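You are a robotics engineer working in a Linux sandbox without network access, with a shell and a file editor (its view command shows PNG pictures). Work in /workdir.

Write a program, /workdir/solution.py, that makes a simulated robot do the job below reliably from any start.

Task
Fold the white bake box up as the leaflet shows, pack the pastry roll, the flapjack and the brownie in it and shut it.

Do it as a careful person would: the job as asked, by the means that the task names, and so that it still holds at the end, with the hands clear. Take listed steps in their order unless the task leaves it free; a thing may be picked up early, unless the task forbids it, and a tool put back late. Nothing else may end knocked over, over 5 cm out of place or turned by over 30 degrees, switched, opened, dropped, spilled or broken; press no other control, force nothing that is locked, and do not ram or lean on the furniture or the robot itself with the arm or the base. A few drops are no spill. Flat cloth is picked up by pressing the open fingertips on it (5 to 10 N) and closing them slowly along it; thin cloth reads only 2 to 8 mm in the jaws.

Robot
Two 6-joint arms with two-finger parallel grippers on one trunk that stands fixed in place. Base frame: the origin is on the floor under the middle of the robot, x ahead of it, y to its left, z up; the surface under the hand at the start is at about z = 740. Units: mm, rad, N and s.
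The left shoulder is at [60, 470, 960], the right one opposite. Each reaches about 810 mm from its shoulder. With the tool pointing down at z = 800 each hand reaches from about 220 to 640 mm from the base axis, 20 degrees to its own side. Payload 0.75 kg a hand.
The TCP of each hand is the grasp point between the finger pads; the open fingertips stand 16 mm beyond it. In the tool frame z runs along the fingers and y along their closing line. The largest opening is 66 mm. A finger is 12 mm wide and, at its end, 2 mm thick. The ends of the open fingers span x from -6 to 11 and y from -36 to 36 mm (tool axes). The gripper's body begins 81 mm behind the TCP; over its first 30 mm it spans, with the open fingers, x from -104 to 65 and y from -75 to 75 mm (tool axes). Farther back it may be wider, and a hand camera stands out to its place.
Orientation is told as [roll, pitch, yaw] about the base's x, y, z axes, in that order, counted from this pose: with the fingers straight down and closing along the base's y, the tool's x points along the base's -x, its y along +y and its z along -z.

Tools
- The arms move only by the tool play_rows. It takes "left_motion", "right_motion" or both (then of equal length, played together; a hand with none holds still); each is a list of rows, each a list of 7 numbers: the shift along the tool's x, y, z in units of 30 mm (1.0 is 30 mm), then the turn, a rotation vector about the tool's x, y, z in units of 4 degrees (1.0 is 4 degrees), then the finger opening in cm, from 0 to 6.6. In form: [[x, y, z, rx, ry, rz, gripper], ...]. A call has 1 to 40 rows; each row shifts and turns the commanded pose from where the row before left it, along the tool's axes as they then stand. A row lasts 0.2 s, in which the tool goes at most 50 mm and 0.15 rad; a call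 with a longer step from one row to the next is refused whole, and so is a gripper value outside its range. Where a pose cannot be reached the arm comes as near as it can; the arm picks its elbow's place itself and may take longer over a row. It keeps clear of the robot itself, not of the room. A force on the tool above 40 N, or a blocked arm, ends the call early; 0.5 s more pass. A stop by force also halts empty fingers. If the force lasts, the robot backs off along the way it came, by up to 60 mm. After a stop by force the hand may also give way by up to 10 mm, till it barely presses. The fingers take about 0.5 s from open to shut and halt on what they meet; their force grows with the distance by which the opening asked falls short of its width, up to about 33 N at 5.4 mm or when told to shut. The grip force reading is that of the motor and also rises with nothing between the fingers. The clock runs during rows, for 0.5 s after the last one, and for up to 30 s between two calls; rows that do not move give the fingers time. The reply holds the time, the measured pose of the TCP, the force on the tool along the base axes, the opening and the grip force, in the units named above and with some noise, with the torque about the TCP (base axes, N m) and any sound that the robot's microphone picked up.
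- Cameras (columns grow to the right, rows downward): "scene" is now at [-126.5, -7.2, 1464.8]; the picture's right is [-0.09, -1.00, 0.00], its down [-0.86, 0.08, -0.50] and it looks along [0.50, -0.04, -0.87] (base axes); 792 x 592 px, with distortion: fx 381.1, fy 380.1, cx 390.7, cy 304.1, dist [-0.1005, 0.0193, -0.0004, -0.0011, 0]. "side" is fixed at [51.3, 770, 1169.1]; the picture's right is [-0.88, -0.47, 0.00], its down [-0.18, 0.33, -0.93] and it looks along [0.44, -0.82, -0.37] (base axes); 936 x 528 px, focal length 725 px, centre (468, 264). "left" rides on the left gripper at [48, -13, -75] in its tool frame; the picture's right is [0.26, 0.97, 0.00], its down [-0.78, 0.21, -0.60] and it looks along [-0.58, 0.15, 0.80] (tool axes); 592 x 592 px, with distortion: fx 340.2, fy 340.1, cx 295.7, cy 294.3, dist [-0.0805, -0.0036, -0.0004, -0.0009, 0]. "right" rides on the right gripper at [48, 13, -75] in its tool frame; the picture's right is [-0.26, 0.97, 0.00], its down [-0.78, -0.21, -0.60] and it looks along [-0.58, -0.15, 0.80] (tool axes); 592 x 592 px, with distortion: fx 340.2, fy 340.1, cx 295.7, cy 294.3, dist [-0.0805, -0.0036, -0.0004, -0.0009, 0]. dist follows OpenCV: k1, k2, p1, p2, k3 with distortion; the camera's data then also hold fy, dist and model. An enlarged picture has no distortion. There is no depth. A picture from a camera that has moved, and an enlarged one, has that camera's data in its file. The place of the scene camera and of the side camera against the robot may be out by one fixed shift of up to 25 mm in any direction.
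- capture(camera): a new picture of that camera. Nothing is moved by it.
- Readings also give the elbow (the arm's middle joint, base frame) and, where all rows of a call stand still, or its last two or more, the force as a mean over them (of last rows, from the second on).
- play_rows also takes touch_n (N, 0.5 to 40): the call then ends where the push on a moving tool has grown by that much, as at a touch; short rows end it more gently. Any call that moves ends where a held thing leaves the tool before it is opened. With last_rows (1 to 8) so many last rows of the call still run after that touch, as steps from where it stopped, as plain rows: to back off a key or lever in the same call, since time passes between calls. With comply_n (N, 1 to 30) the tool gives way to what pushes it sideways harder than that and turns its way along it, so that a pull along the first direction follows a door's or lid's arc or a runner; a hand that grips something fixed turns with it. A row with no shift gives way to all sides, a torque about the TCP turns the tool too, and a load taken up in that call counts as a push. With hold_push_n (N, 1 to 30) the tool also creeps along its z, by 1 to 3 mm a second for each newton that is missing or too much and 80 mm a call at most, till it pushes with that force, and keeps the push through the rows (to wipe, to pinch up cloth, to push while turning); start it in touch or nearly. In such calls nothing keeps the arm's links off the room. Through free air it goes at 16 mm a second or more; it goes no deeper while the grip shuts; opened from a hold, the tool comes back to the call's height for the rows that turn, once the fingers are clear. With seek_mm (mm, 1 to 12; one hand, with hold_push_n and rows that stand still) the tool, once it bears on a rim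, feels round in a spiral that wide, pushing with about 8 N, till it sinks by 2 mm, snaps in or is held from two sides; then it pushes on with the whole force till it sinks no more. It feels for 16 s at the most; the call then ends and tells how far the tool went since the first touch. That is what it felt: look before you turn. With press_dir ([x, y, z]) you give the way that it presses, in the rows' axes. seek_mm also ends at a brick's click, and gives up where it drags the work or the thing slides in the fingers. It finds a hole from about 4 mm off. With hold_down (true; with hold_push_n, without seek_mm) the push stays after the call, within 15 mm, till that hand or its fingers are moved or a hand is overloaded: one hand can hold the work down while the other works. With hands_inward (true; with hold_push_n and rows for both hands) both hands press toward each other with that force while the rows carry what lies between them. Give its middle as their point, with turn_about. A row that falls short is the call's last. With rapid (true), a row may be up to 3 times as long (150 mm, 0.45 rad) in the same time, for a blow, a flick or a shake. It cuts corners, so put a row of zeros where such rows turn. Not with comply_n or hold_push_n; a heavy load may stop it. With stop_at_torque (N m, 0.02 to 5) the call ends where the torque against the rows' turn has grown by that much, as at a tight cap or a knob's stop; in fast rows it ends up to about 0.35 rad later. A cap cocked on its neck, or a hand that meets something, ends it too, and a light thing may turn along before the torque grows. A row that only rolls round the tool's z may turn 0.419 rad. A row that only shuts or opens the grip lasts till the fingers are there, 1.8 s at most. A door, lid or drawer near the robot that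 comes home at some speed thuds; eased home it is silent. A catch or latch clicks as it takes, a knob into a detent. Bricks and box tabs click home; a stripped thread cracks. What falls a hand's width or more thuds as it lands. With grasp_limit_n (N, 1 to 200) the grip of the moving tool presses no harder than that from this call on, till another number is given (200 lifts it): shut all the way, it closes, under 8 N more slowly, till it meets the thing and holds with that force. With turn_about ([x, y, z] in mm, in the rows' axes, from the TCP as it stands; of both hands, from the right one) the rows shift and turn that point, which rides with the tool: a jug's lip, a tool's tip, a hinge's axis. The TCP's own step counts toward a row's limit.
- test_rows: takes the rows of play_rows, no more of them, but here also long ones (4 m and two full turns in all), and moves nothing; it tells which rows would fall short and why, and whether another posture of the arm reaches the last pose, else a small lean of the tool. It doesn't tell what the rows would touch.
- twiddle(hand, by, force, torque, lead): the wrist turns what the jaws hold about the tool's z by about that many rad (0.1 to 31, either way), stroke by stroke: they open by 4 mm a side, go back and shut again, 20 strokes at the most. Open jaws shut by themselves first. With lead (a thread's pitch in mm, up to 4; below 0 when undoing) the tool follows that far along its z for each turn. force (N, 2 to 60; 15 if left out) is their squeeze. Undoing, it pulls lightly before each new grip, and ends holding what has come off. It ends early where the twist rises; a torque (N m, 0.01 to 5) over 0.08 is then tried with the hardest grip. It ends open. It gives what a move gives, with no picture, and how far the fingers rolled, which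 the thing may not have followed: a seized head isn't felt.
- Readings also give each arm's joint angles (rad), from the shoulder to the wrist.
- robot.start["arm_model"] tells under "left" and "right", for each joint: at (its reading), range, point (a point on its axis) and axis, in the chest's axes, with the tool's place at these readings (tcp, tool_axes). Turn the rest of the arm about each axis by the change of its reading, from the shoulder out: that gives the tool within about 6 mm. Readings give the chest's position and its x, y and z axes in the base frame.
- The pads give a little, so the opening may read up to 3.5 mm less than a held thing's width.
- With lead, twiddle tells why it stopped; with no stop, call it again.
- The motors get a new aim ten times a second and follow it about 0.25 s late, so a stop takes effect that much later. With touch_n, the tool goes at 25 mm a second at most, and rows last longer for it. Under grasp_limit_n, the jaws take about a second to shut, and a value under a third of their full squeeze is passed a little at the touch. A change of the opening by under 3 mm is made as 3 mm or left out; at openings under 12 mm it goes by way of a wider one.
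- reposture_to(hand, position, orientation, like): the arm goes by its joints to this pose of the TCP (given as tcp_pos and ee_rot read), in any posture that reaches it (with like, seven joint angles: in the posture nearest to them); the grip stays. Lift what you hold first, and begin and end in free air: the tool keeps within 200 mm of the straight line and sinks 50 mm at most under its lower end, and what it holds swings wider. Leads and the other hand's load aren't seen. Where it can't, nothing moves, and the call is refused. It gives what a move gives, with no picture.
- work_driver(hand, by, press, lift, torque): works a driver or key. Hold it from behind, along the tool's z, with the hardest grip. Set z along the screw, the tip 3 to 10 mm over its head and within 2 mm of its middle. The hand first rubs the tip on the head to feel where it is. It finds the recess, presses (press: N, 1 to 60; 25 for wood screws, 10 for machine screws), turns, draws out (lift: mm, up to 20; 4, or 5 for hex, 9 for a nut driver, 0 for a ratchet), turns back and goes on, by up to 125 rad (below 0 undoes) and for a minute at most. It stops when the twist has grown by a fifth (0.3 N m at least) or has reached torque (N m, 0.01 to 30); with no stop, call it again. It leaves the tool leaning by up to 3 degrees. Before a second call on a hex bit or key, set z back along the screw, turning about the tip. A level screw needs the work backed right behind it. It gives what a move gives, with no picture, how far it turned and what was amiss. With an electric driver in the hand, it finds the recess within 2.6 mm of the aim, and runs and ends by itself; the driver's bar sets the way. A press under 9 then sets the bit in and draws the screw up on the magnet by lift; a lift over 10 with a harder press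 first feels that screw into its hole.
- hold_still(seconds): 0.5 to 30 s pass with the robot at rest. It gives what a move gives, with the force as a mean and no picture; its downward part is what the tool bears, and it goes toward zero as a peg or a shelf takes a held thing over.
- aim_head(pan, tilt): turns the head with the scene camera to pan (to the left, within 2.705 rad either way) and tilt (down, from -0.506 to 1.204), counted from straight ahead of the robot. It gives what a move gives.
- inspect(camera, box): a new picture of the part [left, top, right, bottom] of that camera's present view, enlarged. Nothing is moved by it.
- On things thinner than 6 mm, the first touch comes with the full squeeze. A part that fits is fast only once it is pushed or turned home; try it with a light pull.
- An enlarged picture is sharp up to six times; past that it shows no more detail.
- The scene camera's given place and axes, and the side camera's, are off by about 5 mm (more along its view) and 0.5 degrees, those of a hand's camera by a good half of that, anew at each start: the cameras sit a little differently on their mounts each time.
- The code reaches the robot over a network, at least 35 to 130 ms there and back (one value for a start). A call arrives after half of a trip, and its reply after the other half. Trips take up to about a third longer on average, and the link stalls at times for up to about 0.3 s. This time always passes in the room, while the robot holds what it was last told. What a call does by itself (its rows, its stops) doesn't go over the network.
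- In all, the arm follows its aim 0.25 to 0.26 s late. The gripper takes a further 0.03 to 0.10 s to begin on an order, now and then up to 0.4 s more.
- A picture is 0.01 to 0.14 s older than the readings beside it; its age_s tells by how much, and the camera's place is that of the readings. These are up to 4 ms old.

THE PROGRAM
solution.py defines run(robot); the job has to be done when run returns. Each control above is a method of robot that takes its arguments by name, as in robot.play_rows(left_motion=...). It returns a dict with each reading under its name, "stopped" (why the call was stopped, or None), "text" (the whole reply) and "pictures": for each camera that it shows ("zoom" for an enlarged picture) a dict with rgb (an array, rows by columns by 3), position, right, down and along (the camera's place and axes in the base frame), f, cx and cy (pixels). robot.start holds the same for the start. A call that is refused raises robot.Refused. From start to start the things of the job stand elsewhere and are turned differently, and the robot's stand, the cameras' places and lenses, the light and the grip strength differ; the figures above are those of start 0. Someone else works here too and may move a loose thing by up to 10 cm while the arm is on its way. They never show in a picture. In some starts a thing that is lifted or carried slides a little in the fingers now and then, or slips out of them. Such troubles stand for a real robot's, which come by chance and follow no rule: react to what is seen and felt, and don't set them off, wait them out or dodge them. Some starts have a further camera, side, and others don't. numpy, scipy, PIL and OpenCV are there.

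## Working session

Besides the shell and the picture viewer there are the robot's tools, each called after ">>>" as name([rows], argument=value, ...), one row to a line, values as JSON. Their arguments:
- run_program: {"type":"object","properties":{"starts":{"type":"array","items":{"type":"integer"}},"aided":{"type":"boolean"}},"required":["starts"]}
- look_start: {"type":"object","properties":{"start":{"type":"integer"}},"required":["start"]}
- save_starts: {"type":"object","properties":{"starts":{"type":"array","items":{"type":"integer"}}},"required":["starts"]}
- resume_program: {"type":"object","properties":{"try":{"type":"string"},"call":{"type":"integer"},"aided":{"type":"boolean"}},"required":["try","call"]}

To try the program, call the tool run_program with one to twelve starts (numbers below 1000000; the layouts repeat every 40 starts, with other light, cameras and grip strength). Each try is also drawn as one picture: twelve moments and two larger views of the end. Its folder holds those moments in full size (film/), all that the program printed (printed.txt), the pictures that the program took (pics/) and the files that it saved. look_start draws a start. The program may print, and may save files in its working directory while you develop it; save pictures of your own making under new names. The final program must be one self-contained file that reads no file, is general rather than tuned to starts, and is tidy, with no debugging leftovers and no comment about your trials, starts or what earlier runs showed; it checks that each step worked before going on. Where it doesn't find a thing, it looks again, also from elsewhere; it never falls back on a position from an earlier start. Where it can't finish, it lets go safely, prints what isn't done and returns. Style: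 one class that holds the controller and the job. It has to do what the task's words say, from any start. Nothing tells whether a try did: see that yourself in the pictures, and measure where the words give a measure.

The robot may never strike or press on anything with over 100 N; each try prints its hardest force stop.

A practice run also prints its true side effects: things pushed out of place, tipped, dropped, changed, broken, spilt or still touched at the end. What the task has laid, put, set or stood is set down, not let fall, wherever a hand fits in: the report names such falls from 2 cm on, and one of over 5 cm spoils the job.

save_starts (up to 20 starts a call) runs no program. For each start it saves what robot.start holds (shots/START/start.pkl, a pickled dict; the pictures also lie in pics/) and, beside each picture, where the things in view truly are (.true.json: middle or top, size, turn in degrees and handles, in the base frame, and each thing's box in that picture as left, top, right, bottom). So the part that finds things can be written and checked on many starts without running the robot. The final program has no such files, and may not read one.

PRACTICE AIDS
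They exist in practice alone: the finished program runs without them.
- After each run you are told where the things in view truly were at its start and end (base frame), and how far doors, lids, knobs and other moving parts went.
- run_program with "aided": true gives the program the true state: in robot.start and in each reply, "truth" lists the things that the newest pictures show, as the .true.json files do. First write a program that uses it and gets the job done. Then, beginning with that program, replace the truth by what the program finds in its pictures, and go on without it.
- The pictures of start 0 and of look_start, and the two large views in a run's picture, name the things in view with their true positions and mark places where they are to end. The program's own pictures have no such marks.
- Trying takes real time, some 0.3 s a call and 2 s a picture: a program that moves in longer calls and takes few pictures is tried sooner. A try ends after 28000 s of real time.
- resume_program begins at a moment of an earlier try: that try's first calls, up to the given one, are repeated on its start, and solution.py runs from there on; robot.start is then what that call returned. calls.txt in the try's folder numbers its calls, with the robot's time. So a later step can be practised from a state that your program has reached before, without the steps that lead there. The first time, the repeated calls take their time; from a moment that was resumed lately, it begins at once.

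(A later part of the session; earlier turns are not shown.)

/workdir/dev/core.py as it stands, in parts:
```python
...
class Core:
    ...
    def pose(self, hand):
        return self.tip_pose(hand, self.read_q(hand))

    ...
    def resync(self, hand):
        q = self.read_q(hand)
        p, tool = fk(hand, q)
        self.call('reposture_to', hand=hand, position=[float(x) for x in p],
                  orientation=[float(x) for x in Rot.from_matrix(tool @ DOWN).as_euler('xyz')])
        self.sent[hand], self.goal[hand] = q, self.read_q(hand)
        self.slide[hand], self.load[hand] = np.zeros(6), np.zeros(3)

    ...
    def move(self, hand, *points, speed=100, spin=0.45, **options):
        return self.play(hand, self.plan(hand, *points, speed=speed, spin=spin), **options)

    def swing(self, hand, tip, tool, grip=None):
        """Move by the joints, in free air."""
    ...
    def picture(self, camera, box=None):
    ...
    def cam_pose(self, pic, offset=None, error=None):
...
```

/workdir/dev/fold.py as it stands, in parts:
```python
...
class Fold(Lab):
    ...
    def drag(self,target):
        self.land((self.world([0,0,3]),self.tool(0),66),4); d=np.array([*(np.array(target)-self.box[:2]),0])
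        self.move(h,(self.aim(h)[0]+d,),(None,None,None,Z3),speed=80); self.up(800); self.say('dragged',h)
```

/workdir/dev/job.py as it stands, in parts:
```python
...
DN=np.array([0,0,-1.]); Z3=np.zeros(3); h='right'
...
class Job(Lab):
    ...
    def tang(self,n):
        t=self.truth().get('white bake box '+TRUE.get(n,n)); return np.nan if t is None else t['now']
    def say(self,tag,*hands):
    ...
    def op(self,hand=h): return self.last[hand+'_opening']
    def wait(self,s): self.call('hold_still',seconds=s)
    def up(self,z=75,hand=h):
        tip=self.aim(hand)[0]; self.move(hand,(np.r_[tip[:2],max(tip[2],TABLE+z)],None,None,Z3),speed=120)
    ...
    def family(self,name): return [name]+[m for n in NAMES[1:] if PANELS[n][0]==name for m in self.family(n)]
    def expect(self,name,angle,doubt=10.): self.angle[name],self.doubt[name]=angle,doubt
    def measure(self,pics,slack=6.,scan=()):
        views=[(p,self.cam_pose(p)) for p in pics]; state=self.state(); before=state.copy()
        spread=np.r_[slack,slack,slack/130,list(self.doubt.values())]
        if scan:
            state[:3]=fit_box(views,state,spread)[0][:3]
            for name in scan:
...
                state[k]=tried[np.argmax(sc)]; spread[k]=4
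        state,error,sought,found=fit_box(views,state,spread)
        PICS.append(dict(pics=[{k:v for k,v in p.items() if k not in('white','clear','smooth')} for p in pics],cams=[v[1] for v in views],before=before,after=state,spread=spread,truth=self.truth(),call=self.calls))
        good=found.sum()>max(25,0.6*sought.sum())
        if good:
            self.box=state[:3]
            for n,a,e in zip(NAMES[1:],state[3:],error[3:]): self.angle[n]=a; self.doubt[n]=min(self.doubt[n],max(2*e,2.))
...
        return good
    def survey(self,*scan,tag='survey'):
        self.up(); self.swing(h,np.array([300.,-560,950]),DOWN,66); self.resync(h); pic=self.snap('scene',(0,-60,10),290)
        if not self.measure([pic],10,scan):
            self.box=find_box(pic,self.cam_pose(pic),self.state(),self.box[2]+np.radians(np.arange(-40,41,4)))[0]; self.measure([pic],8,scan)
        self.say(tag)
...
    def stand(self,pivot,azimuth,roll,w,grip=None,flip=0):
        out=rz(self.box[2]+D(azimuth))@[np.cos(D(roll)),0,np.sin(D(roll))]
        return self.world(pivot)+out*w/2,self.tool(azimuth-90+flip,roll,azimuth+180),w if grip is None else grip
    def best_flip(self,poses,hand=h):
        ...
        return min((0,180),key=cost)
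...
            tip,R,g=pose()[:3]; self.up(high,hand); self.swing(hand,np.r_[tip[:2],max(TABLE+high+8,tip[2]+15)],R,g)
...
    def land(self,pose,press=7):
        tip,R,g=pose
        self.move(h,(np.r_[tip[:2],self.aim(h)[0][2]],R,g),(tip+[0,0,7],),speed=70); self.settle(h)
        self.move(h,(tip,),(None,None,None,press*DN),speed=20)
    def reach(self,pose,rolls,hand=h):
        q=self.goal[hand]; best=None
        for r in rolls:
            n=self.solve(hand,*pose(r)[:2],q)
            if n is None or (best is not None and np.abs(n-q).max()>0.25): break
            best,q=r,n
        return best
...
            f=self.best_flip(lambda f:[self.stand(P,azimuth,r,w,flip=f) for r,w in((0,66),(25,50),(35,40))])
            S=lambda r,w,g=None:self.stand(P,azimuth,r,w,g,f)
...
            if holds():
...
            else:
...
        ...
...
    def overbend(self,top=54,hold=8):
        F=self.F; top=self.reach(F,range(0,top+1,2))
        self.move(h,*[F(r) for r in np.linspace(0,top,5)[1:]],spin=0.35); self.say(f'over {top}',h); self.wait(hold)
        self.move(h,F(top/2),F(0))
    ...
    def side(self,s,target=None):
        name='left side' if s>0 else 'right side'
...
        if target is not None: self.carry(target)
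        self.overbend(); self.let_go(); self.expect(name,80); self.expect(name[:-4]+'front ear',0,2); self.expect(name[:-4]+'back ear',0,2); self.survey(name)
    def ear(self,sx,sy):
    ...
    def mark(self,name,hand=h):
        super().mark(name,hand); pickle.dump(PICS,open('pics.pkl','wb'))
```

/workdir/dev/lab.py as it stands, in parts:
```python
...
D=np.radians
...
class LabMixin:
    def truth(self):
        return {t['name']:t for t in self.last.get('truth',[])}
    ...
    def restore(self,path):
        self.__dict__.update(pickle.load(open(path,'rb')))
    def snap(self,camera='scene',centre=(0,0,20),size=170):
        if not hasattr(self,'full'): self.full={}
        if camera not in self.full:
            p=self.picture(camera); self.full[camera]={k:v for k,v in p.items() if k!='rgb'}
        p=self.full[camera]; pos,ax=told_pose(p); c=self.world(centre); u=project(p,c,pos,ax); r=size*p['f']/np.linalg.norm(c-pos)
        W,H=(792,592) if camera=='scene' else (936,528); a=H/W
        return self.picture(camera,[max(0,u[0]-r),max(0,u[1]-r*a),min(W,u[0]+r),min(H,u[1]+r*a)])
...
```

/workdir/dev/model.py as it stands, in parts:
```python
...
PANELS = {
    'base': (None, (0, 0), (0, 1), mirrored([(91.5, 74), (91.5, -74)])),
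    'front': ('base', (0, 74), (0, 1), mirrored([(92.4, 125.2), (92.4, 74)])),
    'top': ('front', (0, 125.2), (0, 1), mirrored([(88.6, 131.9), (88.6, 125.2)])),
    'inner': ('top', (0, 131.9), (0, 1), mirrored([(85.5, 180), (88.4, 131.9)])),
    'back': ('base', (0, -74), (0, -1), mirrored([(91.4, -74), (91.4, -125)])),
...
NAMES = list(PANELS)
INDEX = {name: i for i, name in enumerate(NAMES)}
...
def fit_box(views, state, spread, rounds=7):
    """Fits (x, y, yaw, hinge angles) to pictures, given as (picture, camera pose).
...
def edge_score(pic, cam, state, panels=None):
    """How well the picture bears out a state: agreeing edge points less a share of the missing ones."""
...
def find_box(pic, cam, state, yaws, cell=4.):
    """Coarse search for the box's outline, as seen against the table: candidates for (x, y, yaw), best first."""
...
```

```bash
cd /workdir; python3 - <<'E'
s=open('dev/job.py').read()
a=s.index("    def measure("); b=s.index("    def stand(")
s=s[:a]+'''    def measure(self,pics,slack=6.,scan=()):
        views=[(p,self.cam_pose(p)) for p in pics]; state=self.state(); before=state.copy()
        spread=np.r_[slack,slack,slack/130,list(self.doubt.values())]
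        if scan:
            state[:3]=fit_box(views,state,spread)[0][:3]
            for name in scan:
                k=[2+INDEX[n] for n in ((name,'inner') if name=='top' else (name,))]; group=[INDEX[n] for n in self.family(name)]; tried=np.arange(0,121,2.)/len(k)
                sc=[sum(edge_score(p,c,np.where(np.isin(np.arange(len(state)),k),a,state),group) for p,c in views)-abs(a-state[k[0]])/40 for a in tried]
                state[k]=tried[np.argmax(sc)]; spread[k]=4
        state,error,sought,found=fit_box(views,state,spread)
        PICS.append(dict(pics=[{k:v for k,v in p.items() if k not in('white','clear','smooth')} for p in pics],cams=[v[1] for v in views],before=before,after=state,spread=spread,truth=self.truth(),call=self.calls))
        good=found.sum()>max(25,0.6*sought.sum())
        if good:
            self.box=state[:3]
            for n,a,e in zip(NAMES[1:],state[3:],error[3:]): self.angle[n]=a; self.doubt[n]=min(self.doubt[n],max(2*e,2.))
        else: print('  poor fit',self.calls,found.sum(),sought.sum())
        return good
    def survey(self,*scan,tag='survey'):
        self.up(); self.swing(h,np.array([300.,-560,950]),DOWN,66); self.resync(h); pic=self.snap('scene',(0,-60,10),290)
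        if not self.measure([pic],10,scan):
            self.box=find_box(pic,self.cam_pose(pic),self.state(),self.box[2]+np.radians(np.arange(-40,41,4)))[0]; self.measure([pic],8,scan)
        self.say(tag)
    def peek(self,*scan,hand=h):
        pic=self.picture(hand); return self.measure([pic],5,scan) or self.measure([pic],15,scan)
'''+s[b:]
a=s.index("    def hover("); b=s.index("    def land(")
s=s[:a]+'''    def hover(self,pose,*scan,high=72,hand=h):
        for _ in range(2):
            tip,R,g=pose()[:3]; self.up(high,hand); self.swing(hand,np.r_[tip[:2],max(TABLE+high+8,tip[2]+15)],R,g)
            if self.peek(*scan,hand=hand): return
            self.survey(*scan)
'''+s[b:]
a=s.index("    def lift("); b=s.index("    def overbend(")
s=s[:a]+'''    def hinge(self,name):
        _,at,way,shape=PANELS[name]; u=np.array([*way,0.]); L=54.8 if name=='top' else max((np.array(shape)-at)@way)
        return np.array([at[0],-210 if 'wing' in name else at[1],3.]),u,np.degrees(np.arctan2(u[1],u[0])),L
    def bent(self,name): return self.angle[name]+(self.angle['inner'] if name=='top' else 0)
    def tbent(self,name): return self.tang(name)+(self.tang('inner') if name=='top' else 0)
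    def set_bent(self,name,a,doubt=10):
        for n in (('top','inner') if name=='top' else (name,)): self.expect(n,a/(2 if name=='top' else 1),doubt)
    def lift(self,name,goal=34):
        """edge pinch cycles till the panel stands at the goal"""
        o,u,azimuth,L=self.hinge(name); scan=(); misses=0
        for attempt in range(10):
            def layout():
                a=self.bent(name); out=L*np.cos(D(a)); w0=min(66,out+19); gap=min(7.5,(w0-out)*0.5)
                return a,w0,gap,o+u*(out+gap-w0),-np.degrees(3/w0)+(0,-0.8,0.8)[misses%3]
            a,w0,gap,P,r0=layout()
            f=self.best_flip(lambda f:[self.stand(P,azimuth,r,w,flip=f) for r,w in((0,66),(25,50),(35,40))])
            S=lambda r,w,g=None:self.stand(P,azimuth,r,w,g,f)
            self.hover(lambda:S(r0,w0),*scan); scan=(name,); a,w0,gap,P,r0=layout(); U=rz(self.box[2])@u
            if a>=goal: return f
            A=lambda:f" {self.tbent(name):.0f}/{self.op():.0f}/{self.last['right_finger_force']:.0f}"
            log=f'{name} est {a:.0f} true {self.tbent(name):.0f}'
            self.land(S(r0,w0),8); limit=20 if a<6 else self.reach(lambda r:S(r,40),range(0,54,2))-2
            load=lambda r:(10.5+2*np.sin(D(r)))*DN-3*U
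            self.move(h,S(r0,w0-gap,w0-gap-7),(None,),(None,None,None,9*DN-3*U),grasp_limit_n=8); log+=f' limit {limit} pinch'+A(); w=self.op()
            holds=lambda:self.last['right_finger_force']>2
            if holds():
                self.move(h,(*S(3,w,w-7),load(0)),S(7,w,w-7),spin=0.1 if a<6 else 0.2); log+=A(); r=7
                while holds() and r<limit:
                    r=min(r+15,limit); w=self.op(); self.move(h,(*S(r,w-2,w-9),load(r)),spin=0.22); log+=A()
                if holds(): self.wait(4)
                w=self.op(); self.set_bent(name,0.55*(a+1.2*r)-4)
                self.move(h,(*S(r/2,w,w-4),7*DN)); self.move(h,(None,None,w0),(None,),grasp_limit_n=200); self.move(h,(*S(0,w0),Z3))
            else:
                self.move(h,(None,None,w0,Z3),grasp_limit_n=200)
            misses+=self.bent(name)<6
            print(log,'rest',A())
        raise RuntimeError('not lifted')
    def grab(self,name,f,s=13):
        o,u,azimuth,L=self.hinge(name); a=self.bent(name); r=float(np.clip(a-60,-24,0))
        def F(r,g=0): return self.stand(np.array([*o[:2],1.5])+(rz(D(azimuth))@[-np.sin(D(r)),0,np.cos(D(r))])*s,azimuth,r,0,g,f)
        self.F=F; w=min(60,L*np.cos(D(a))+14); A=o+u*(L*np.cos(D(a))+8)+[0,0,2]
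        tip,R,_=self.stand(A-(u*np.cos(D(r))+EZ*np.sin(D(r)))*w,azimuth,r,w,flip=f)
        self.move(h,(np.r_[tip[:2],self.aim(h)[0][2]],R,w),(tip,),speed=70); self.say(f'astride {r:.0f}',h)
        self.move(h,F(r),(None,),(None,),speed=25,grasp_limit_n=15); self.say('shut',h)
        self.move(h,F(0)); self.say('upright',h)
'''+s[b:]
s=s.replace("self.lift(name,(s*91.5,0),90-90*s,50.5); self.grab()","self.grab(name,self.lift(name))")
open('dev/job.py','w').write(s)
E
cat > solution.py <<'E'
import sys; sys.path.insert(0,'/workdir/dev')
from job import *
def run(robot):
    j=Job(robot); j.restore('/workdir/runs/014_start16/drag.pkl')
    j.survey(); j.side(-1,(392,-240,0)); j.mark('a'); j.side(1); j.mark('b')
    j.ear(-1,1); j.mark('c')
E
```

```text
(no output)
```

>>> resume_program(try="014_start16", call=118, aided=true)

```text
start 16: the program ran to its end; ended at 556 s after 127 calls; force stops 0; side effects: none; picture: runs/026_start16/film.png
truly, at the start (base frame, mm): white bake box middle [400.0, -53.0, 741.0], turned -178.0 degrees; pastry roll middle [580.0, 286.0, 758.0], turned -76.0 degrees; white bake box inside top [400.0, -55.0, 743.0], turned -178.0 degrees; flapjack middle [506.0, 273.0, 755.0], turned -85.0 degrees; brownie middle [429.0, 260.0, 756.0], turned -72.0 degrees; white bake box right side middle [283.0, -56.0, 741.0], turned to 0.0 degrees (shut 90.0, open 0.0); white bake box back wall middle [403.0, -153.0, 741.0], turned to -0.0 degrees (shut 90.0, open 0.0); white bake box right back ear middle [286.0, -156.0, 741.0], turned to 0.0 degrees (shut 90.0, open 0.0); white bake box front wall middle [397.0, 47.0, 741.0], turned to -0.0 degrees (shut 90.0, open 0.0); white bake box right front ear middle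 [280.0, 43.0, 741.0], turned to -0.0 degrees (shut 90.0, open 0.0); white bake box wall top middle [396.0, 75.0, 741.0], turned to -0.0 degrees (shut 90.0, open 0.0); white bake box left side middle [517.0, -50.0, 741.0], turned to 0.0 degrees (shut 90.0, open 0.0); white bake box inner wall middle [396.0, 104.0, 741.0], turned to -0.0 degrees (shut 90.0, open 0.0); baking sheet middle [506.0, 273.0, 744.0], turned -80.0 degrees; white bake box left back ear middle [520.0, -149.0, 741.0], turned to 0.0 degrees (shut 90.0, open 0.0); white bake box lid middle [405.0, -247.0, 741.0], turned to 0.0 degrees (shut 90.0, open 0.0)
truly, at the end (base frame, mm): white bake box middle [437.0, -219.0, 742.0], turned -167.0 degrees; pastry roll middle [580.0, 286.0, 758.0], turned -76.0 degrees; white bake box inside top [438.0, -221.0, 743.0], turned -167.0 degrees; flapjack middle [506.0, 273.0, 755.0], turned -85.0 degrees; brownie middle [429.0, 260.0, 756.0], turned -72.0 degrees; white bake box right lid wing middle [379.0, -436.0, 742.0], turned to 0.2 degrees (shut 90.0, open 0.0); orange t-shirt middle [534.0, 604.0, 775.0], its own corners (two of the hem, then the upper outer ends) [[594.0, 628.0, 741.0], [543.0, 581.0, 741.0], [428.0, 615.0, 741.0], [510.0, 643.0, 741.0]], the middle of its top edge [518.0, 625.0, 817.0], 17% lying open; white bake box right back ear middle [368.0, -338.0, 767.0], turned to -1.0 degrees (shut 90.0, open 0.0); white bake box lid flap middle [503.0, -496.0, 742.0], turned to 0.0 degrees (shut 90.0, open 0.0); white bake box lid middle [482.0, -408.0, 741.0], turned to 0.0 degrees (shut 90.0, open 0.0); lens cloth middle [487.0, -726.0, 756.0], its own corners [[459.0, -652.0, 741.0], [467.0, -733.0, 741.0], [551.0, -842.0, 741.0],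 [429.0, -752.0, 741.0]], 24% lying open; baking sheet middle [506.0, 273.0, 744.0], turned -80.0 degrees; white bake box back wall middle [460.0, -316.0, 741.0], turned to -0.0 degrees (shut 90.0, open 0.0); white bake box right side middle [345.0, -241.0, 767.0], turned to 83.0 degrees (shut 90.0, open 0.0); white bake box left lid wing middle [586.0, -387.0, 742.0], turned to 0.3 degrees (shut 90.0, open 0.0); white bake box left back ear middle [553.0, -294.0, 767.0], turned to -1.0 degrees (shut 90.0, open 0.0)
truly, parts that move: white bake box right side turns from 90 (shut) to 0 (open) degrees: 0 at the start, 0 to 140.5 on the way, 83 at the end; white bake box back wall turns from 90 (shut) to 0 (open) degrees: -0 at the start, -0 to 0.8 on the way, -0 at the end; white bake box right back ear turns from 90 (shut) to 0 (open) degrees: 0 at the start, -9.1 to 0.2 on the way, -1 at the end; white bake box front wall turns from 90 (shut) to 0 (open) degrees: -0 at the start, -2.9 to 0.5 on the way, 0 at the end; white bake box right front ear turns from 90 (shut) to 0 (open) degrees: -0 at the start, -8.8 to 23.6 on the way, 6.4 at the end; white bake box wall top turns from 90 (shut) to 0 (open) degrees: -0 at the start, -0 to 2.2 on the way, 0.1 at the end; white bake box left side turns from 90 (shut) to 0 (open) degrees: 0 at the start, 0 to 141.6 on the way, 82.5 at the end; white bake box inner wall turns from 90 (shut) to 0 (open) degrees: -0 at the start, -0 to 0.5 on the way, 0.4 at the end
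  <119> right joints allow a turn about the tool's z of: [2.967, -2.967]
  <122> 2.73 times; it has an f, cx and cy of its own
[122] survey: box 396,-171,1 t0 err -1,-0,0.5 
  <126> taken
right side est 0 true 0 limit 20 pinch 0/56/9 10/55/7 25/54/5 rest  11/66/0
right side est 11 true 11 limit 50 pinch 11/55/8 22/55/7 38/53/6 55/52/5 70/49/7 rest  38/66/0
[159] astride -22: box 410,-168,1 t0 err -0,-2,-0.1 RS38 | tip [-114.    0.   17.] e [1. 0. 1.] w54 g0
[160] shut: box 427,-171,-0 t0 err -18,1,1.0 RS40(38) | tip [-96.  -2.  13.] e [ 1. -2. -0.] w13 g12
[161] upright: box 427,-168,-0 t0 err -18,-2,1.0 RS67(38) | tip [-86.   0.  22.] e [5. 0. 7.] w10 g14
[162] carried: box 399,-225,2 t0 err -7,-15,-1.8 RS86(38) | tip [-85.   9.  24.] e [7. 9. 9.] w2 g15
[163] over 54: box 388,-232,1 t0 err 4,-8,-1.1 RS138(38) RFE-2(0) RBE-2(0) | tip [-78.   4.  16.] e [3. 4. 7.] w3 g16
[172] survey: box 391,-232,0 t0 err -1,-1,0.4 RS83 RBE-1
saved a at call 173
left side est 0 true 0 limit 20 pinch 0/59/8 11/58/5 26/57/6 rest  12/66/0
left side est 11 true 12 limit 50 pinch 12/59/8 23/58/5 42/56/7 54/49/3 65/46/5 rest  35/66/0
[209] astride -24: box 372,-234,1 t0 err 0,1,0.1 LS35 RS82 | tip [115.   0.  17.] e [-1.  0.  1.] w55 g0
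[210] shut: box 356,-236,3 t0 err 17,3,-1.5 LS36 RS82 | tip [98.  1. 13.] e [1. 1. 0.] w20 g0
[211] upright: box 360,-234,3 t0 err 12,1,-1.7 LS67(34) RS82 RFE-1 | tip [95.  3. 25.] e [ 3.  3. 11.] w10 g13
[212] over 54: box 379,-229,-0 t0 err -6,-4,1.4 LS138(34) LFE-3(0) LBE-3(0) RS82 RFE-1 RBE-1 | tip [83.  1. 16.] e [2. 1. 6.] w3 g16
[221] survey: box 377,-231,1 t0 err -0,-0,0.1 LSnan(83) LBE-1 RS82 RBE-1
saved b at call 222
[228] ear -1 1: box 377,-231,1 t0 err -1,-2,-0.1 LS84 LFE-1 LBE-1 RS82 RFE-1 RBE-1 | tip [-76. 120.   6.] e [ 0. -1. -1.] w66 g0
   90/6 98/18 101/22 100/24 100/22 99/16 97/9
  poor fit 244 18 366
[244] survey: box 437,-219,13 t0 err -0,-1,0.4 LSnan(82) LBE-1 RS83 RFEnan(116) RBE-1
saved c at call 245
```

```bash
cd /workdir; ls; wc -l dev/*.py; cat solution.py; ls runs | tail -5; ls runs/026_start16 runs/026_start16/pics | head -80
```

```text
dev
geo.py
pics
rect.py
runs
shots
solution.py
start0
v
   15 dev/an1.py
    9 dev/an10.py
   17 dev/an2.py
   40 dev/an3.py
   28 dev/an4.py
   10 dev/an5.py
   48 dev/an6.py
   16 dev/an7.py
   27 dev/an8.py
   19 dev/an9.py
  438 dev/core.py
   81 dev/fold.py
  158 dev/job.py
   45 dev/kin.py
   72 dev/lab.py
   28 dev/lay.py
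   11 dev/m2.py
  231 dev/model.py
   15 dev/mont.py
    1 dev/probe.py
   11 dev/t1.py
   61 dev/vis0.py
 1381 total
import sys; sys.path.insert(0,'/workdir/dev')
from job import *
def run(robot):
    j=Job(robot); j.restore('/workdir/runs/014_start16/drag.pkl')
    j.survey(); j.side(-1,(392,-240,0)); j.mark('a'); j.side(1); j.mark('b')
    j.ear(-1,1); j.mark('c')
022_start16
023_start16
024_start16
025_start16
026_start16
runs/026_start16:
a.pkl
b.pkl
c.pkl
calls.txt
film
film.png
log.pkl
pics
pics.pkl
printed.txt
solution.py

runs/026_start16/pics:
151_zoom.json
151_zoom.png
156_right.json
156_right.png
172_right.json
172_right.png
191_right.json
191_right.png
207_zoom.json
207_zoom.png
213_right.json
213_right.png
228_right.json
228_right.png
246_right.json
246_right.png
260_zoom.json
260_zoom.png
266_right.json
266_right.png
276_zoom.json
276_zoom.png
285_zoom.json
285_zoom.png
```

```bash
cd /workdir; cat dev/core.py
```

```text
import re
import numpy as np, cv2
from scipy.optimize import least_squares
from scipy.spatial.transform import Rotation as Rot

HANDS = ('left', 'right')
SIDE = {'left': -1, 'right': 1}
SHOULDER = {'left': np.array([60., 470, 960]), 'right': np.array([60., -470, 960])}
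UPPER, CRANK, FORE, HAND = np.hypot(300, 60), np.arctan2(60, 300), 300., 200.
Q_MIN = np.array([-3.05, -1.81, 0.04, -3.05, -1.83, -3.05])
Q_MAX = np.array([3.05, 1.22, 3.10, 3.05, 2.19, 3.05])
STIFF = np.array([200., 130, 160, 60, 100, 40])
DOWN = np.diag([-1., 1, -1])
FLANGE = np.array([[0, 0, 1.], [0, 1, 0], [-1, 0, 0]])
TIP = np.array([3.8, 0, 16.3])
TABLE = 740.
CARD = 3.
EX, EY, EZ = np.eye(3)

HALF_OUTLINE = [(0, 180), (33, 180), (34, 183), (66, 183), (67, 180), (85.5, 180), (88.6, 126), (92.4, 126),
                (94.6, 129.5), (130.5, 129.5), (140, 110.5), (140, 72), (142, 72), (142, -72), (140, -72),
                (140, -110.5), (130.5, -129.5), (94.6, -129.5), (91.4, -125), (87, -125), (87, -132), (97, -134),
                (110, -146), (122, -163), (129.5, -179), (129.5, -239.5), (87, -255), (87, -263.5), (82, -263.5),
                (70.5, -305.5), (0, -305.5)]
OUTLINE = np.array(HALF_OUTLINE + [(-x, y) for x, y in HALF_OUTLINE[::-1]], float)


def turn(axis, angle):
    x, y, z = np.asarray(axis, float) / np.linalg.norm(axis)
    k = np.array([[0, -z, y], [z, 0, -x], [-y, x, 0]])
    return np.eye(3) + np.sin(angle) * k + (1 - np.cos(angle)) * k @ k


def rx(a):
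    c, s = np.cos(a), np.sin(a)
    return np.array([[1, 0, 0], [0, c, -s], [0, s, c]])


def ry(a):
    c, s = np.cos(a), np.sin(a)
    return np.array([[c, 0, s], [0, 1, 0], [-s, 0, c]])


def rz(a):
    c, s = np.cos(a), np.sin(a)
    return np.array([[c, -s, 0], [s, c, 0], [0, 0, 1]])


def rotvec(m):
    return Rot.from_matrix(m).as_rotvec()


def rotmat(v):
    return Rot.from_rotvec(v).as_matrix()


def unit(v):
    v = np.asarray(v, float)
    return v / (np.linalg.norm(v, axis=-1, keepdims=True) + 1e-12)


def chain(hand, q):
    s, base = SIDE[hand], SHOULDER[hand]
    heading = rz(s * q[0])
    elbow = base + heading @ ry(q[1] + CRANK)[:, 2] * UPPER
    fore = heading @ ry(q[1] + q[2] - np.pi / 2)
    wrist = elbow + fore[:, 0] * FORE
    rolled = fore @ rx(s * q[3])
    bent = rolled @ ry(q[4])
    tool = bent @ rx(s * q[5]) @ FLANGE
    points = np.array([base, base, elbow, wrist, wrist, wrist])
    axes = np.array([s * EZ, heading[:, 1], heading[:, 1], s * fore[:, 0], rolled[:, 1], s * bent[:, 0]])
    return wrist + tool[:, 2] * HAND, tool, points, axes


def fk(hand, q):
    return chain(hand, q)[:2]


def ik(hand, p, tool, near=None):
    s = SIDE[hand]
    w = p - tool[:, 2] * HAND - SHOULDER[hand]
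    heading, r, d = np.arctan2(w[1], w[0]), np.hypot(w[0], w[1]), np.linalg.norm(w)
    if not 60 < d < UPPER + FORE - 0.3:
        return None
    a = np.arctan2(r, w[2]) - np.arccos((UPPER ** 2 + d * d - FORE ** 2) / (2 * UPPER * d))
    f = np.arctan2(UPPER * np.cos(a) - w[2], r - UPPER * np.sin(a))
    m = (rz(heading) @ ry(f)).T @ tool @ FLANGE.T
    q = np.array([s * heading, a - CRANK, f - a + CRANK + np.pi / 2, s * np.arctan2(m[1, 0], -m[2, 0]),
                  np.arccos(np.clip(m[0, 0], -1, 1)), s * np.arctan2(m[0, 1], m[0, 2])])
    if near is None:
        return q
    flipped = q * [1, 1, 1, 1, -1, 1] + [0, 0, 0, np.pi, 0, np.pi]
    return min((near + (x - near + np.pi) % (2 * np.pi) - np.pi for x in (q, flipped)),
               key=lambda x: np.abs(x - near).sum())


def gravity(hand, q):
    _, tool, points, axes = chain(hand, q)
    base, elbow, wrist = points[0], points[2], points[3]
    torque = np.zeros(6)
    for mass, centre, last in ((0.8, base + 0.6 * (elbow - base), 2), (0.9, elbow + 0.6 * (wrist - elbow), 3),
                               (0.65, wrist + tool @ [-10, 0, 85], 6)):
        arm = (centre - points[:last]) / 1000
        torque[:last] += 9.81 * mass * (axes[:last, 1] * arm[:, 0] - axes[:last, 0] * arm[:, 1])
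    return torque


def project(pic, points, pos, axes):
    d = (points - pos) @ axes
    z = np.maximum(d[..., 2], 1.)
    x, y = d[..., 0] / z, d[..., 1] / z
    if 'dist' in pic:
        k1, k2, p1, p2, k3 = pic['dist']
        r = np.minimum(x * x + y * y, 2.5)
        s = 1 + k1 * r + k2 * r * r + k3 * r ** 3
        x, y = x * s + 2 * p1 * x * y + p2 * (r + 2 * x * x), y * s + p1 * (r + 2 * y * y) + 2 * p2 * x * y
    return np.stack([pic['cx'] + pic['f'] * x, pic['cy'] + pic.get('fy', pic['f']) * y], -1)


def told_pose(pic):
    return np.array(pic['position'], float), np.stack([pic['right'], pic['down'], pic['along']], 1).astype(float)


def sample(image, uv):
    uv = uv.astype(np.float32)
    return cv2.remap(image, uv[..., 0], uv[..., 1], cv2.INTER_LINEAR, borderMode=cv2.BORDER_REPLICATE)


def mount(hand):
    s = SIDE[hand]
    axes = np.array([[-0.2568 * s, -0.7752, -0.5772], [0.9665, -0.206 * s, -0.1534 * s], [0, -0.5973, 0.802]])
    return np.array([47.85, 12.3 * s, -74.6]), Rot.from_matrix(axes).as_matrix()


def image_normals(pic, cam, points, tangents, outward):
    uv = project(pic, points, *cam)
    normal = unit((project(pic, points + 0.1 * tangents, *cam) - uv)[:, ::-1] * [1, -1])
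    normal *= np.where(((project(pic, points + 0.1 * outward, *cam) - uv) * normal).sum(1) < 0, -1, 1)[:, None]
    return uv, normal


def peak(score, steps):
    rows = np.arange(len(score))
    k = np.clip(score.argmax(1), 1, score.shape[1] - 2)
    a, b, c = score[rows, k - 1], score[rows, k], score[rows, k + 1]
    shift = np.clip(0.5 * (a - c) / np.minimum(a - 2 * b + c, -1e-6), -0.5, 0.5)
    return steps[k] + shift * (steps[1] - steps[0]), b


def outline_samples(step=6):
    points, tangents = [], []
    for a, b in zip(OUTLINE[:-1], OUTLINE[1:]):
        length = np.linalg.norm(b - a)
        if length > 12:
            for s in np.linspace(4, length - 4, max(1, int((length - 6) / step)) + 1):
                points.append([*(a + (b - a) * s / length), CARD])
                tangents.append([*((b - a) / length), 0])
    return np.array(points), np.array(tangents), np.cross(EZ, tangents)


def finger_samples(opening):
    points, tangents, outward = [], [], []
    for s in (1, -1):
        h = s * opening / 2
        for a, b, out, n in (([-1.07, h, 16.36], [8.61, h, 16.36], EZ, 6),
                             ([-1.07, h, 16.36], [-15.07, h + s * 3.76, -23.64], -EX, 12),
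                             ([8.61, h + s * 2.66, 16.36], [13.81, h + s * 12.88, -8.64], [0, s, 0.4], 10)):
            along = np.subtract(b, a)
            margin = 1.5 / np.linalg.norm(along)
            for u in np.linspace(margin, 1 - margin, n):
                points.append(a + u * along)
                tangents.append(unit(along))
                outward.append(out)
    return np.array(points), np.array(tangents), np.array(outward, float)


class Core:
    def __init__(self, robot):
        self.robot = robot
        self.last = robot.start
        self.calls = 0
        self.offset = {h: np.zeros(6) for h in HANDS}
        self.cam_error = {h: np.zeros(6) for h in (*HANDS, 'scene')}
        self.slide = {h: np.zeros(6) for h in HANDS}
        self.bias = {h: np.zeros((2, 6)) for h in HANDS}
        self.load = {h: np.zeros(3) for h in HANDS}
        self.grip = {h: 66. for h in HANDS}
        self.sent = {h: self.read_q(h) for h in HANDS}
        self.goal = {h: self.read_q(h) for h in HANDS}
        self.box = None

    def call(self, name, **args):
        reply = getattr(self.robot, name)(**args)
        self.last = {**self.last, **reply}
        self.calls += 1
        return reply

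    # ---- arms
    def read_q(self, hand):
        coarse = np.delete(np.array(self.last[hand + '_joint angles'], float), 2)
        tool = Rot.from_euler('xyz', self.last[hand + '_ee_rot']).as_matrix() @ DOWN
        fine = ik(hand, np.array(self.last[hand + '_tcp_pos'], float), tool, coarse)
        return coarse if fine is None or np.abs(fine - coarse).max() > 0.006 else (fine + coarse) / 2

    def tip_pose(self, hand, q):
        p, tool = fk(hand, q + self.offset[hand])
        return p + tool @ TIP, tool

    def pose(self, hand):
        return self.tip_pose(hand, self.read_q(hand))

    def aim(self, hand):
        return self.tip_pose(hand, self.goal[hand])

    def solve(self, hand, tip, tool, near=None):
        q = ik(hand, tip - tool @ TIP, tool, None if near is None else near + self.offset[hand])
        if q is None:
            return None
        q = q - self.offset[hand]
        return q if (q > Q_MIN + 0.01).all() and (q < Q_MAX - 0.01).all() else None

    def drive(self, hand, q, slide, load):
        """Joint command under which the arm comes to q, sliding as told and pushing with the given force."""
        g = gravity(hand, q)
        sag = np.array([0, 3.0, 4.0, 15, 0, 0]) * g
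        friction = np.array([3.5, 17 + 0.7 * abs(g[1]), 10, 3.5, 4.5, 4.5])
        learnt = (self.bias[hand][0] * (1 - slide) + self.bias[hand][1] * (1 + slide)) / 2
        p, tool, points, axes = chain(hand, q)
        push = np.cross(axes, p + tool @ TIP - points) @ load / 1000 / STIFF
        return np.clip(q + (slide * friction - sag) / 1000 + learnt + push, Q_MIN, Q_MAX)

    def rows(self, hand, step):
        """The rows that take the commanded pose on to a step (joint angles, opening, push)."""
        q, grip, load = step
        self.slide[hand] = np.clip(self.slide[hand] + (q - self.goal[hand]) / 0.002, -1, 1)
        command = self.drive(hand, q, self.slide[hand], load)
        (p0, t0), (p1, t1) = fk(hand, self.sent[hand]), fk(hand, command)
        twist = rotvec(t0.T @ t1)
        count = int(max(np.linalg.norm(p1 - p0) / 48, np.linalg.norm(twist) / 0.145)) + 1
        self.goal[hand], self.sent[hand], self.grip[hand], self.load[hand] = q, command, grip, load
        return [[*map(float, (t0 @ rotmat(twist * k / count)).T @ (p1 - p0) / count / 30),
                 *map(float, np.degrees(twist) / count / 4), float(np.clip(grip / 10, 0, 6.6))] for k in range(count)]

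    def play(self, hand, steps, **options):
        """Play the steps; False if the arm was stopped by force."""
        while steps:
            rows, owners = [], []
            for index, step in enumerate(steps):
                rows += self.rows(hand, step)
                owners += [index] * (len(rows) - len(owners))
                if len(rows) > 36:
                    break
            stopped = self.call('play_rows', **{hand + '_motion': rows}, **options)['stopped']
            done = owners[-1] + 1
            if stopped:
                print('STOPPED', stopped[:90])
                self.resync(hand)
                if 'left the tool' not in stopped:
                    return False
                row = re.search(r'row (\d+)', stopped)
                done = max(1, owners[min(int(row.group(1)), len(owners)) - 1]) if row else done
            steps = steps[done:]
        return True

    def resync(self, hand):
        q = self.read_q(hand)
        p, tool = fk(hand, q)
        self.call('reposture_to', hand=hand, position=[float(x) for x in p],
                  orientation=[float(x) for x in Rot.from_matrix(tool @ DOWN).as_euler('xyz')])
        self.sent[hand], self.goal[hand] = q, self.read_q(hand)
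        self.slide[hand], self.load[hand] = np.zeros(6), np.zeros(3)

    def plan(self, hand, *points, speed=100, spin=0.45):
        """Steps along straight lines through (tip, tool, grip, load) waypoints; None keeps the last value."""
        q, grip, load = self.goal[hand], self.grip[hand], self.load[hand]
        tip, tool = self.aim(hand)
        steps = []
        for point in points:
            new = [old if x is None else x for x, old in zip((*point, None, None, None), (tip, tool, grip, load))]
            twist = rotvec(new[1] @ tool.T)
            count = int(np.ceil(max(np.linalg.norm(new[0] - tip) / speed, np.linalg.norm(twist) / spin,
                                    np.linalg.norm(new[3] - load) / 15, 0.1) / 0.2))
            for u in np.arange(1, count + 1) / count:
                q = self.solve(hand, tip + u * (new[0] - tip), rotmat(u * twist) @ tool, q)
                if q is None:
                    raise RuntimeError(f'the {hand} hand cannot reach {np.round(new[0])}')
                steps.append((q, grip + u * (new[2] - grip), load + u * (new[3] - load)))
            tip, tool, grip, load = new
        return steps

    def move(self, hand, *points, speed=100, spin=0.45, **options):
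        return self.play(hand, self.plan(hand, *points, speed=speed, spin=spin), **options)

    def swing(self, hand, tip, tool, grip=None):
        """Move by the joints, in free air."""
        start, end = self.goal[hand], self.solve(hand, tip, tool)
        if end is None:
            raise RuntimeError(f'the {hand} hand cannot reach {np.round(tip)}')
        change = np.abs(end - start)
        count = int(max(change @ [700, 650, 500, 200, 220, 0] / 26, change.sum() / 0.1, 1)) + 1
        grip = self.grip[hand] if grip is None else grip
        self.play(hand, [(start + (end - start) * u, grip, np.zeros(3)) for u in np.arange(1, count + 1) / count])

    def settle(self, hand, tolerance=1.2, tries=3):
        """In free air: take out what friction and sag have left between the aim and the readings."""
        for _ in range(tries):
            error = self.goal[hand] - self.read_q(hand)
            wrong = np.abs(error) * [550, 500, 350, 200, 220, 60] > tolerance
            if not wrong.any():
                return
            slide = self.slide[hand]
            for j in np.flatnonzero(wrong):
                if abs(slide[j]) > 0.9:
                    way = int(slide[j] > 0)
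                    self.bias[hand][way, j] = np.clip(self.bias[hand][way, j] + 0.5 * error[j], -0.012, 0.012)
                slide[j] = np.sign(error[j])
            self.play(hand, [(self.goal[hand], self.grip[hand], self.load[hand])] * 2)

    # ---- cameras
    def picture(self, camera, box=None):
        if box is None:
            pic = dict(self.call('capture', camera=camera)['pictures'][camera])
        else:
            pic = dict(self.call('inspect', camera=camera, box=[int(x) for x in box])['pictures']['zoom'])
        pic['camera'] = camera
        if camera in HANDS:
            pos, axes = told_pose(pic)
            at, turned = mount(camera)
            tool = Rot.from_matrix(axes @ turned.T).as_matrix()
            pic['q'] = ik(camera, pos - tool @ at, tool, self.read_q(camera))
            pic['opening'] = self.last[camera + '_opening']
        return pic

    def cam_pose(self, pic, offset=None, error=None):
        camera = pic['camera']
        error = self.cam_error[camera] if error is None else error
        if camera == 'scene':
            pos, axes = told_pose(pic)
            return pos + error[:3], rotmat(error[3:]) @ axes
        p, tool = fk(camera, pic['q'] + (self.offset[camera] if offset is None else offset))
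        at, turned = mount(camera)
        return p + tool @ (at + error[:3]), tool @ rotmat(error[3:]) @ turned

    def world(self, points, box=None):
        x, y, yaw = self.box if box is None else box
        return np.asarray(points, float) @ rz(yaw).T + [x, y, TABLE]

    def outline_edges(self, pic, cam, reach):
        """Where the flat blank's outline lies in a picture: (points of the blank, pixels, normals)."""
        if 'smooth' not in pic:
            pic['smooth'] = cv2.GaussianBlur(pic['rgb'].astype(np.float32), (0, 0), 0.8)
        points, tangents, outward = outline_samples()
        spin = rz(self.box[2]).T
        uv, normal = image_normals(pic, cam, self.world(points), tangents @ spin, outward @ spin)
        steps = np.arange(-reach - 6, reach + 6.01, 0.5)
        rgb = sample(pic['smooth'], uv[:, None] + normal[:, None] * steps[:, None])
        blue, tint = rgb[..., 2], (rgb[..., 0] - rgb[..., 2]) / (rgb[..., 0] + rgb[..., 2] + 10)
        score = (blue[:, 10:-14] - blue[:, 14:-10]) * (tint[:, 24:] - tint[:, 6:-18] > 0.1)
        shift, strength = peak(score, steps[12:-12])
        found = uv + normal * shift[:, None]
        height, width = pic['rgb'].shape[:2]
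        good = (strength > 8) & (found > 4).all(1) & (found < [width - 5, height - 5]).all(1)
        good &= (self.world(points) - cam[0]) @ cam[1][:, 2] > 30
        return points[good], found[good], normal[good]

    def lock_outline(self, pic, cam, reaches=(40, 25, 12, 6, 3)):
        """Free fit of a camera's pose to the flat blank; gives the edge points that agree."""
        for reach in reaches:
            points, found, normal = self.outline_edges(pic, cam, reach)
            if len(points) < 25:
                return None
            places = self.world(points)
            centre = places.mean(0)

            def moved(x):
                spin = rotmat(x[3:] / 200)
                return centre + spin @ (cam[0] - centre) + x[:3], spin @ cam[1]

            fit = least_squares(lambda x: np.r_[((project(pic, places, *moved(x)) - found) * normal).sum(1),
                                                x * 0.01 * reach], np.zeros(6), loss='cauchy', f_scale=reach / 6)
            cam = moved(fit.x)
        good = np.abs(fit.fun[:-6]) < 0.8
        if good.sum() < 40 or good.mean() < 0.7:
            return None
        return dict(pic=pic, points=points[good], found=found[good], normal=normal[good], cam=cam)

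    def lock_fingers(self, hand, pics):
        """Edge points of the open fingers in the hand's camera."""
        grey = np.max([cv2.GaussianBlur(p['rgb'].astype(np.float32).mean(2), (0, 0), 0.7) for p in pics], 0)
        dark = np.percentile(grey, 10)
        grey = np.minimum(grey, 2 * dark + 60)
        points, tangents, outward = finger_samples(pics[0]['opening'])
        at, turned = mount(hand)
        pic, error = pics[0], np.zeros(3)
        for reach in (30, 18, 8, 4, 3):
            uv, normal = image_normals(pic, (at + error, turned), points, tangents, outward)
            steps = np.arange(-reach - 1, reach + 1.01, 0.25)
            line = sample(grey, uv[:, None] + normal[:, None] * steps[:, None])
            shift, strength = peak(line[:, 8:] - line[:, :-8], steps[4:-4])
            found, good = uv + normal * shift[:, None], strength > 12
            fit = least_squares(lambda x: np.r_[((project(pic, points, at + x, turned) - found) * normal).sum(1) * good,
                                                x * 0.03 * reach], error, loss='cauchy', f_scale=reach / 6)
            error = fit.x
        good &= np.abs(fit.fun[:-3]) < 1.2
        return dict(pic=pic, points=points[good], found=found[good], normal=normal[good])

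    def adjust(self, views, fingers):
        """Joint offsets, camera mounts and the blank's place that explain all views together."""
        def misfit(view, places, cam):
            return ((project(view['pic'], places, *cam) - view['found']) * view['normal']).sum(1)

        def split(x):
            return ({'left': x[0:6], 'right': x[6:12]}, {'left': x[12:18], 'right': x[18:24], 'scene': x[24:30]},
                    x[30:33])

        spread = np.r_[[0.015, 0.015, 0.015, 0.05, 0.03, 0.05] * 2, ([3.] * 3 + [0.004] * 3) * 2,
                       [15.] * 3, [0.01] * 3, 100, 100, 1]
        start = np.r_[self.offset['left'], self.offset['right'], self.cam_error['left'], self.cam_error['right'],
                      self.cam_error['scene'], self.box]
        prior = np.r_[np.zeros(30), self.box]

        def residuals(y):
            offset, error, box = split(y * spread + prior)
            out = []
            for view in views:
                camera = view['pic']['camera']
                cam = self.cam_pose(view['pic'], offset.get(camera), error[camera])
                out.append(misfit(view, self.world(view['points'], box), cam) / 2)
            for hand, view in fingers.items():
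                at, turned = mount(hand)
                out.append(misfit(view, view['points'], (at + error[hand][:3], rotmat(error[hand][3:]) @ turned)))
            return np.concatenate(out + [y])

        fit = least_squares(residuals, (start - prior) / spread, loss='soft_l1', f_scale=1.5, max_nfev=25)
        self.offset, self.cam_error, self.box = split(fit.x * spread + prior)
        ends = np.cumsum([len(v['points']) for v in views])
        return [2 * np.sqrt(np.mean(r ** 2)) for r in np.split(fit.fun, ends)[:-1]]
```

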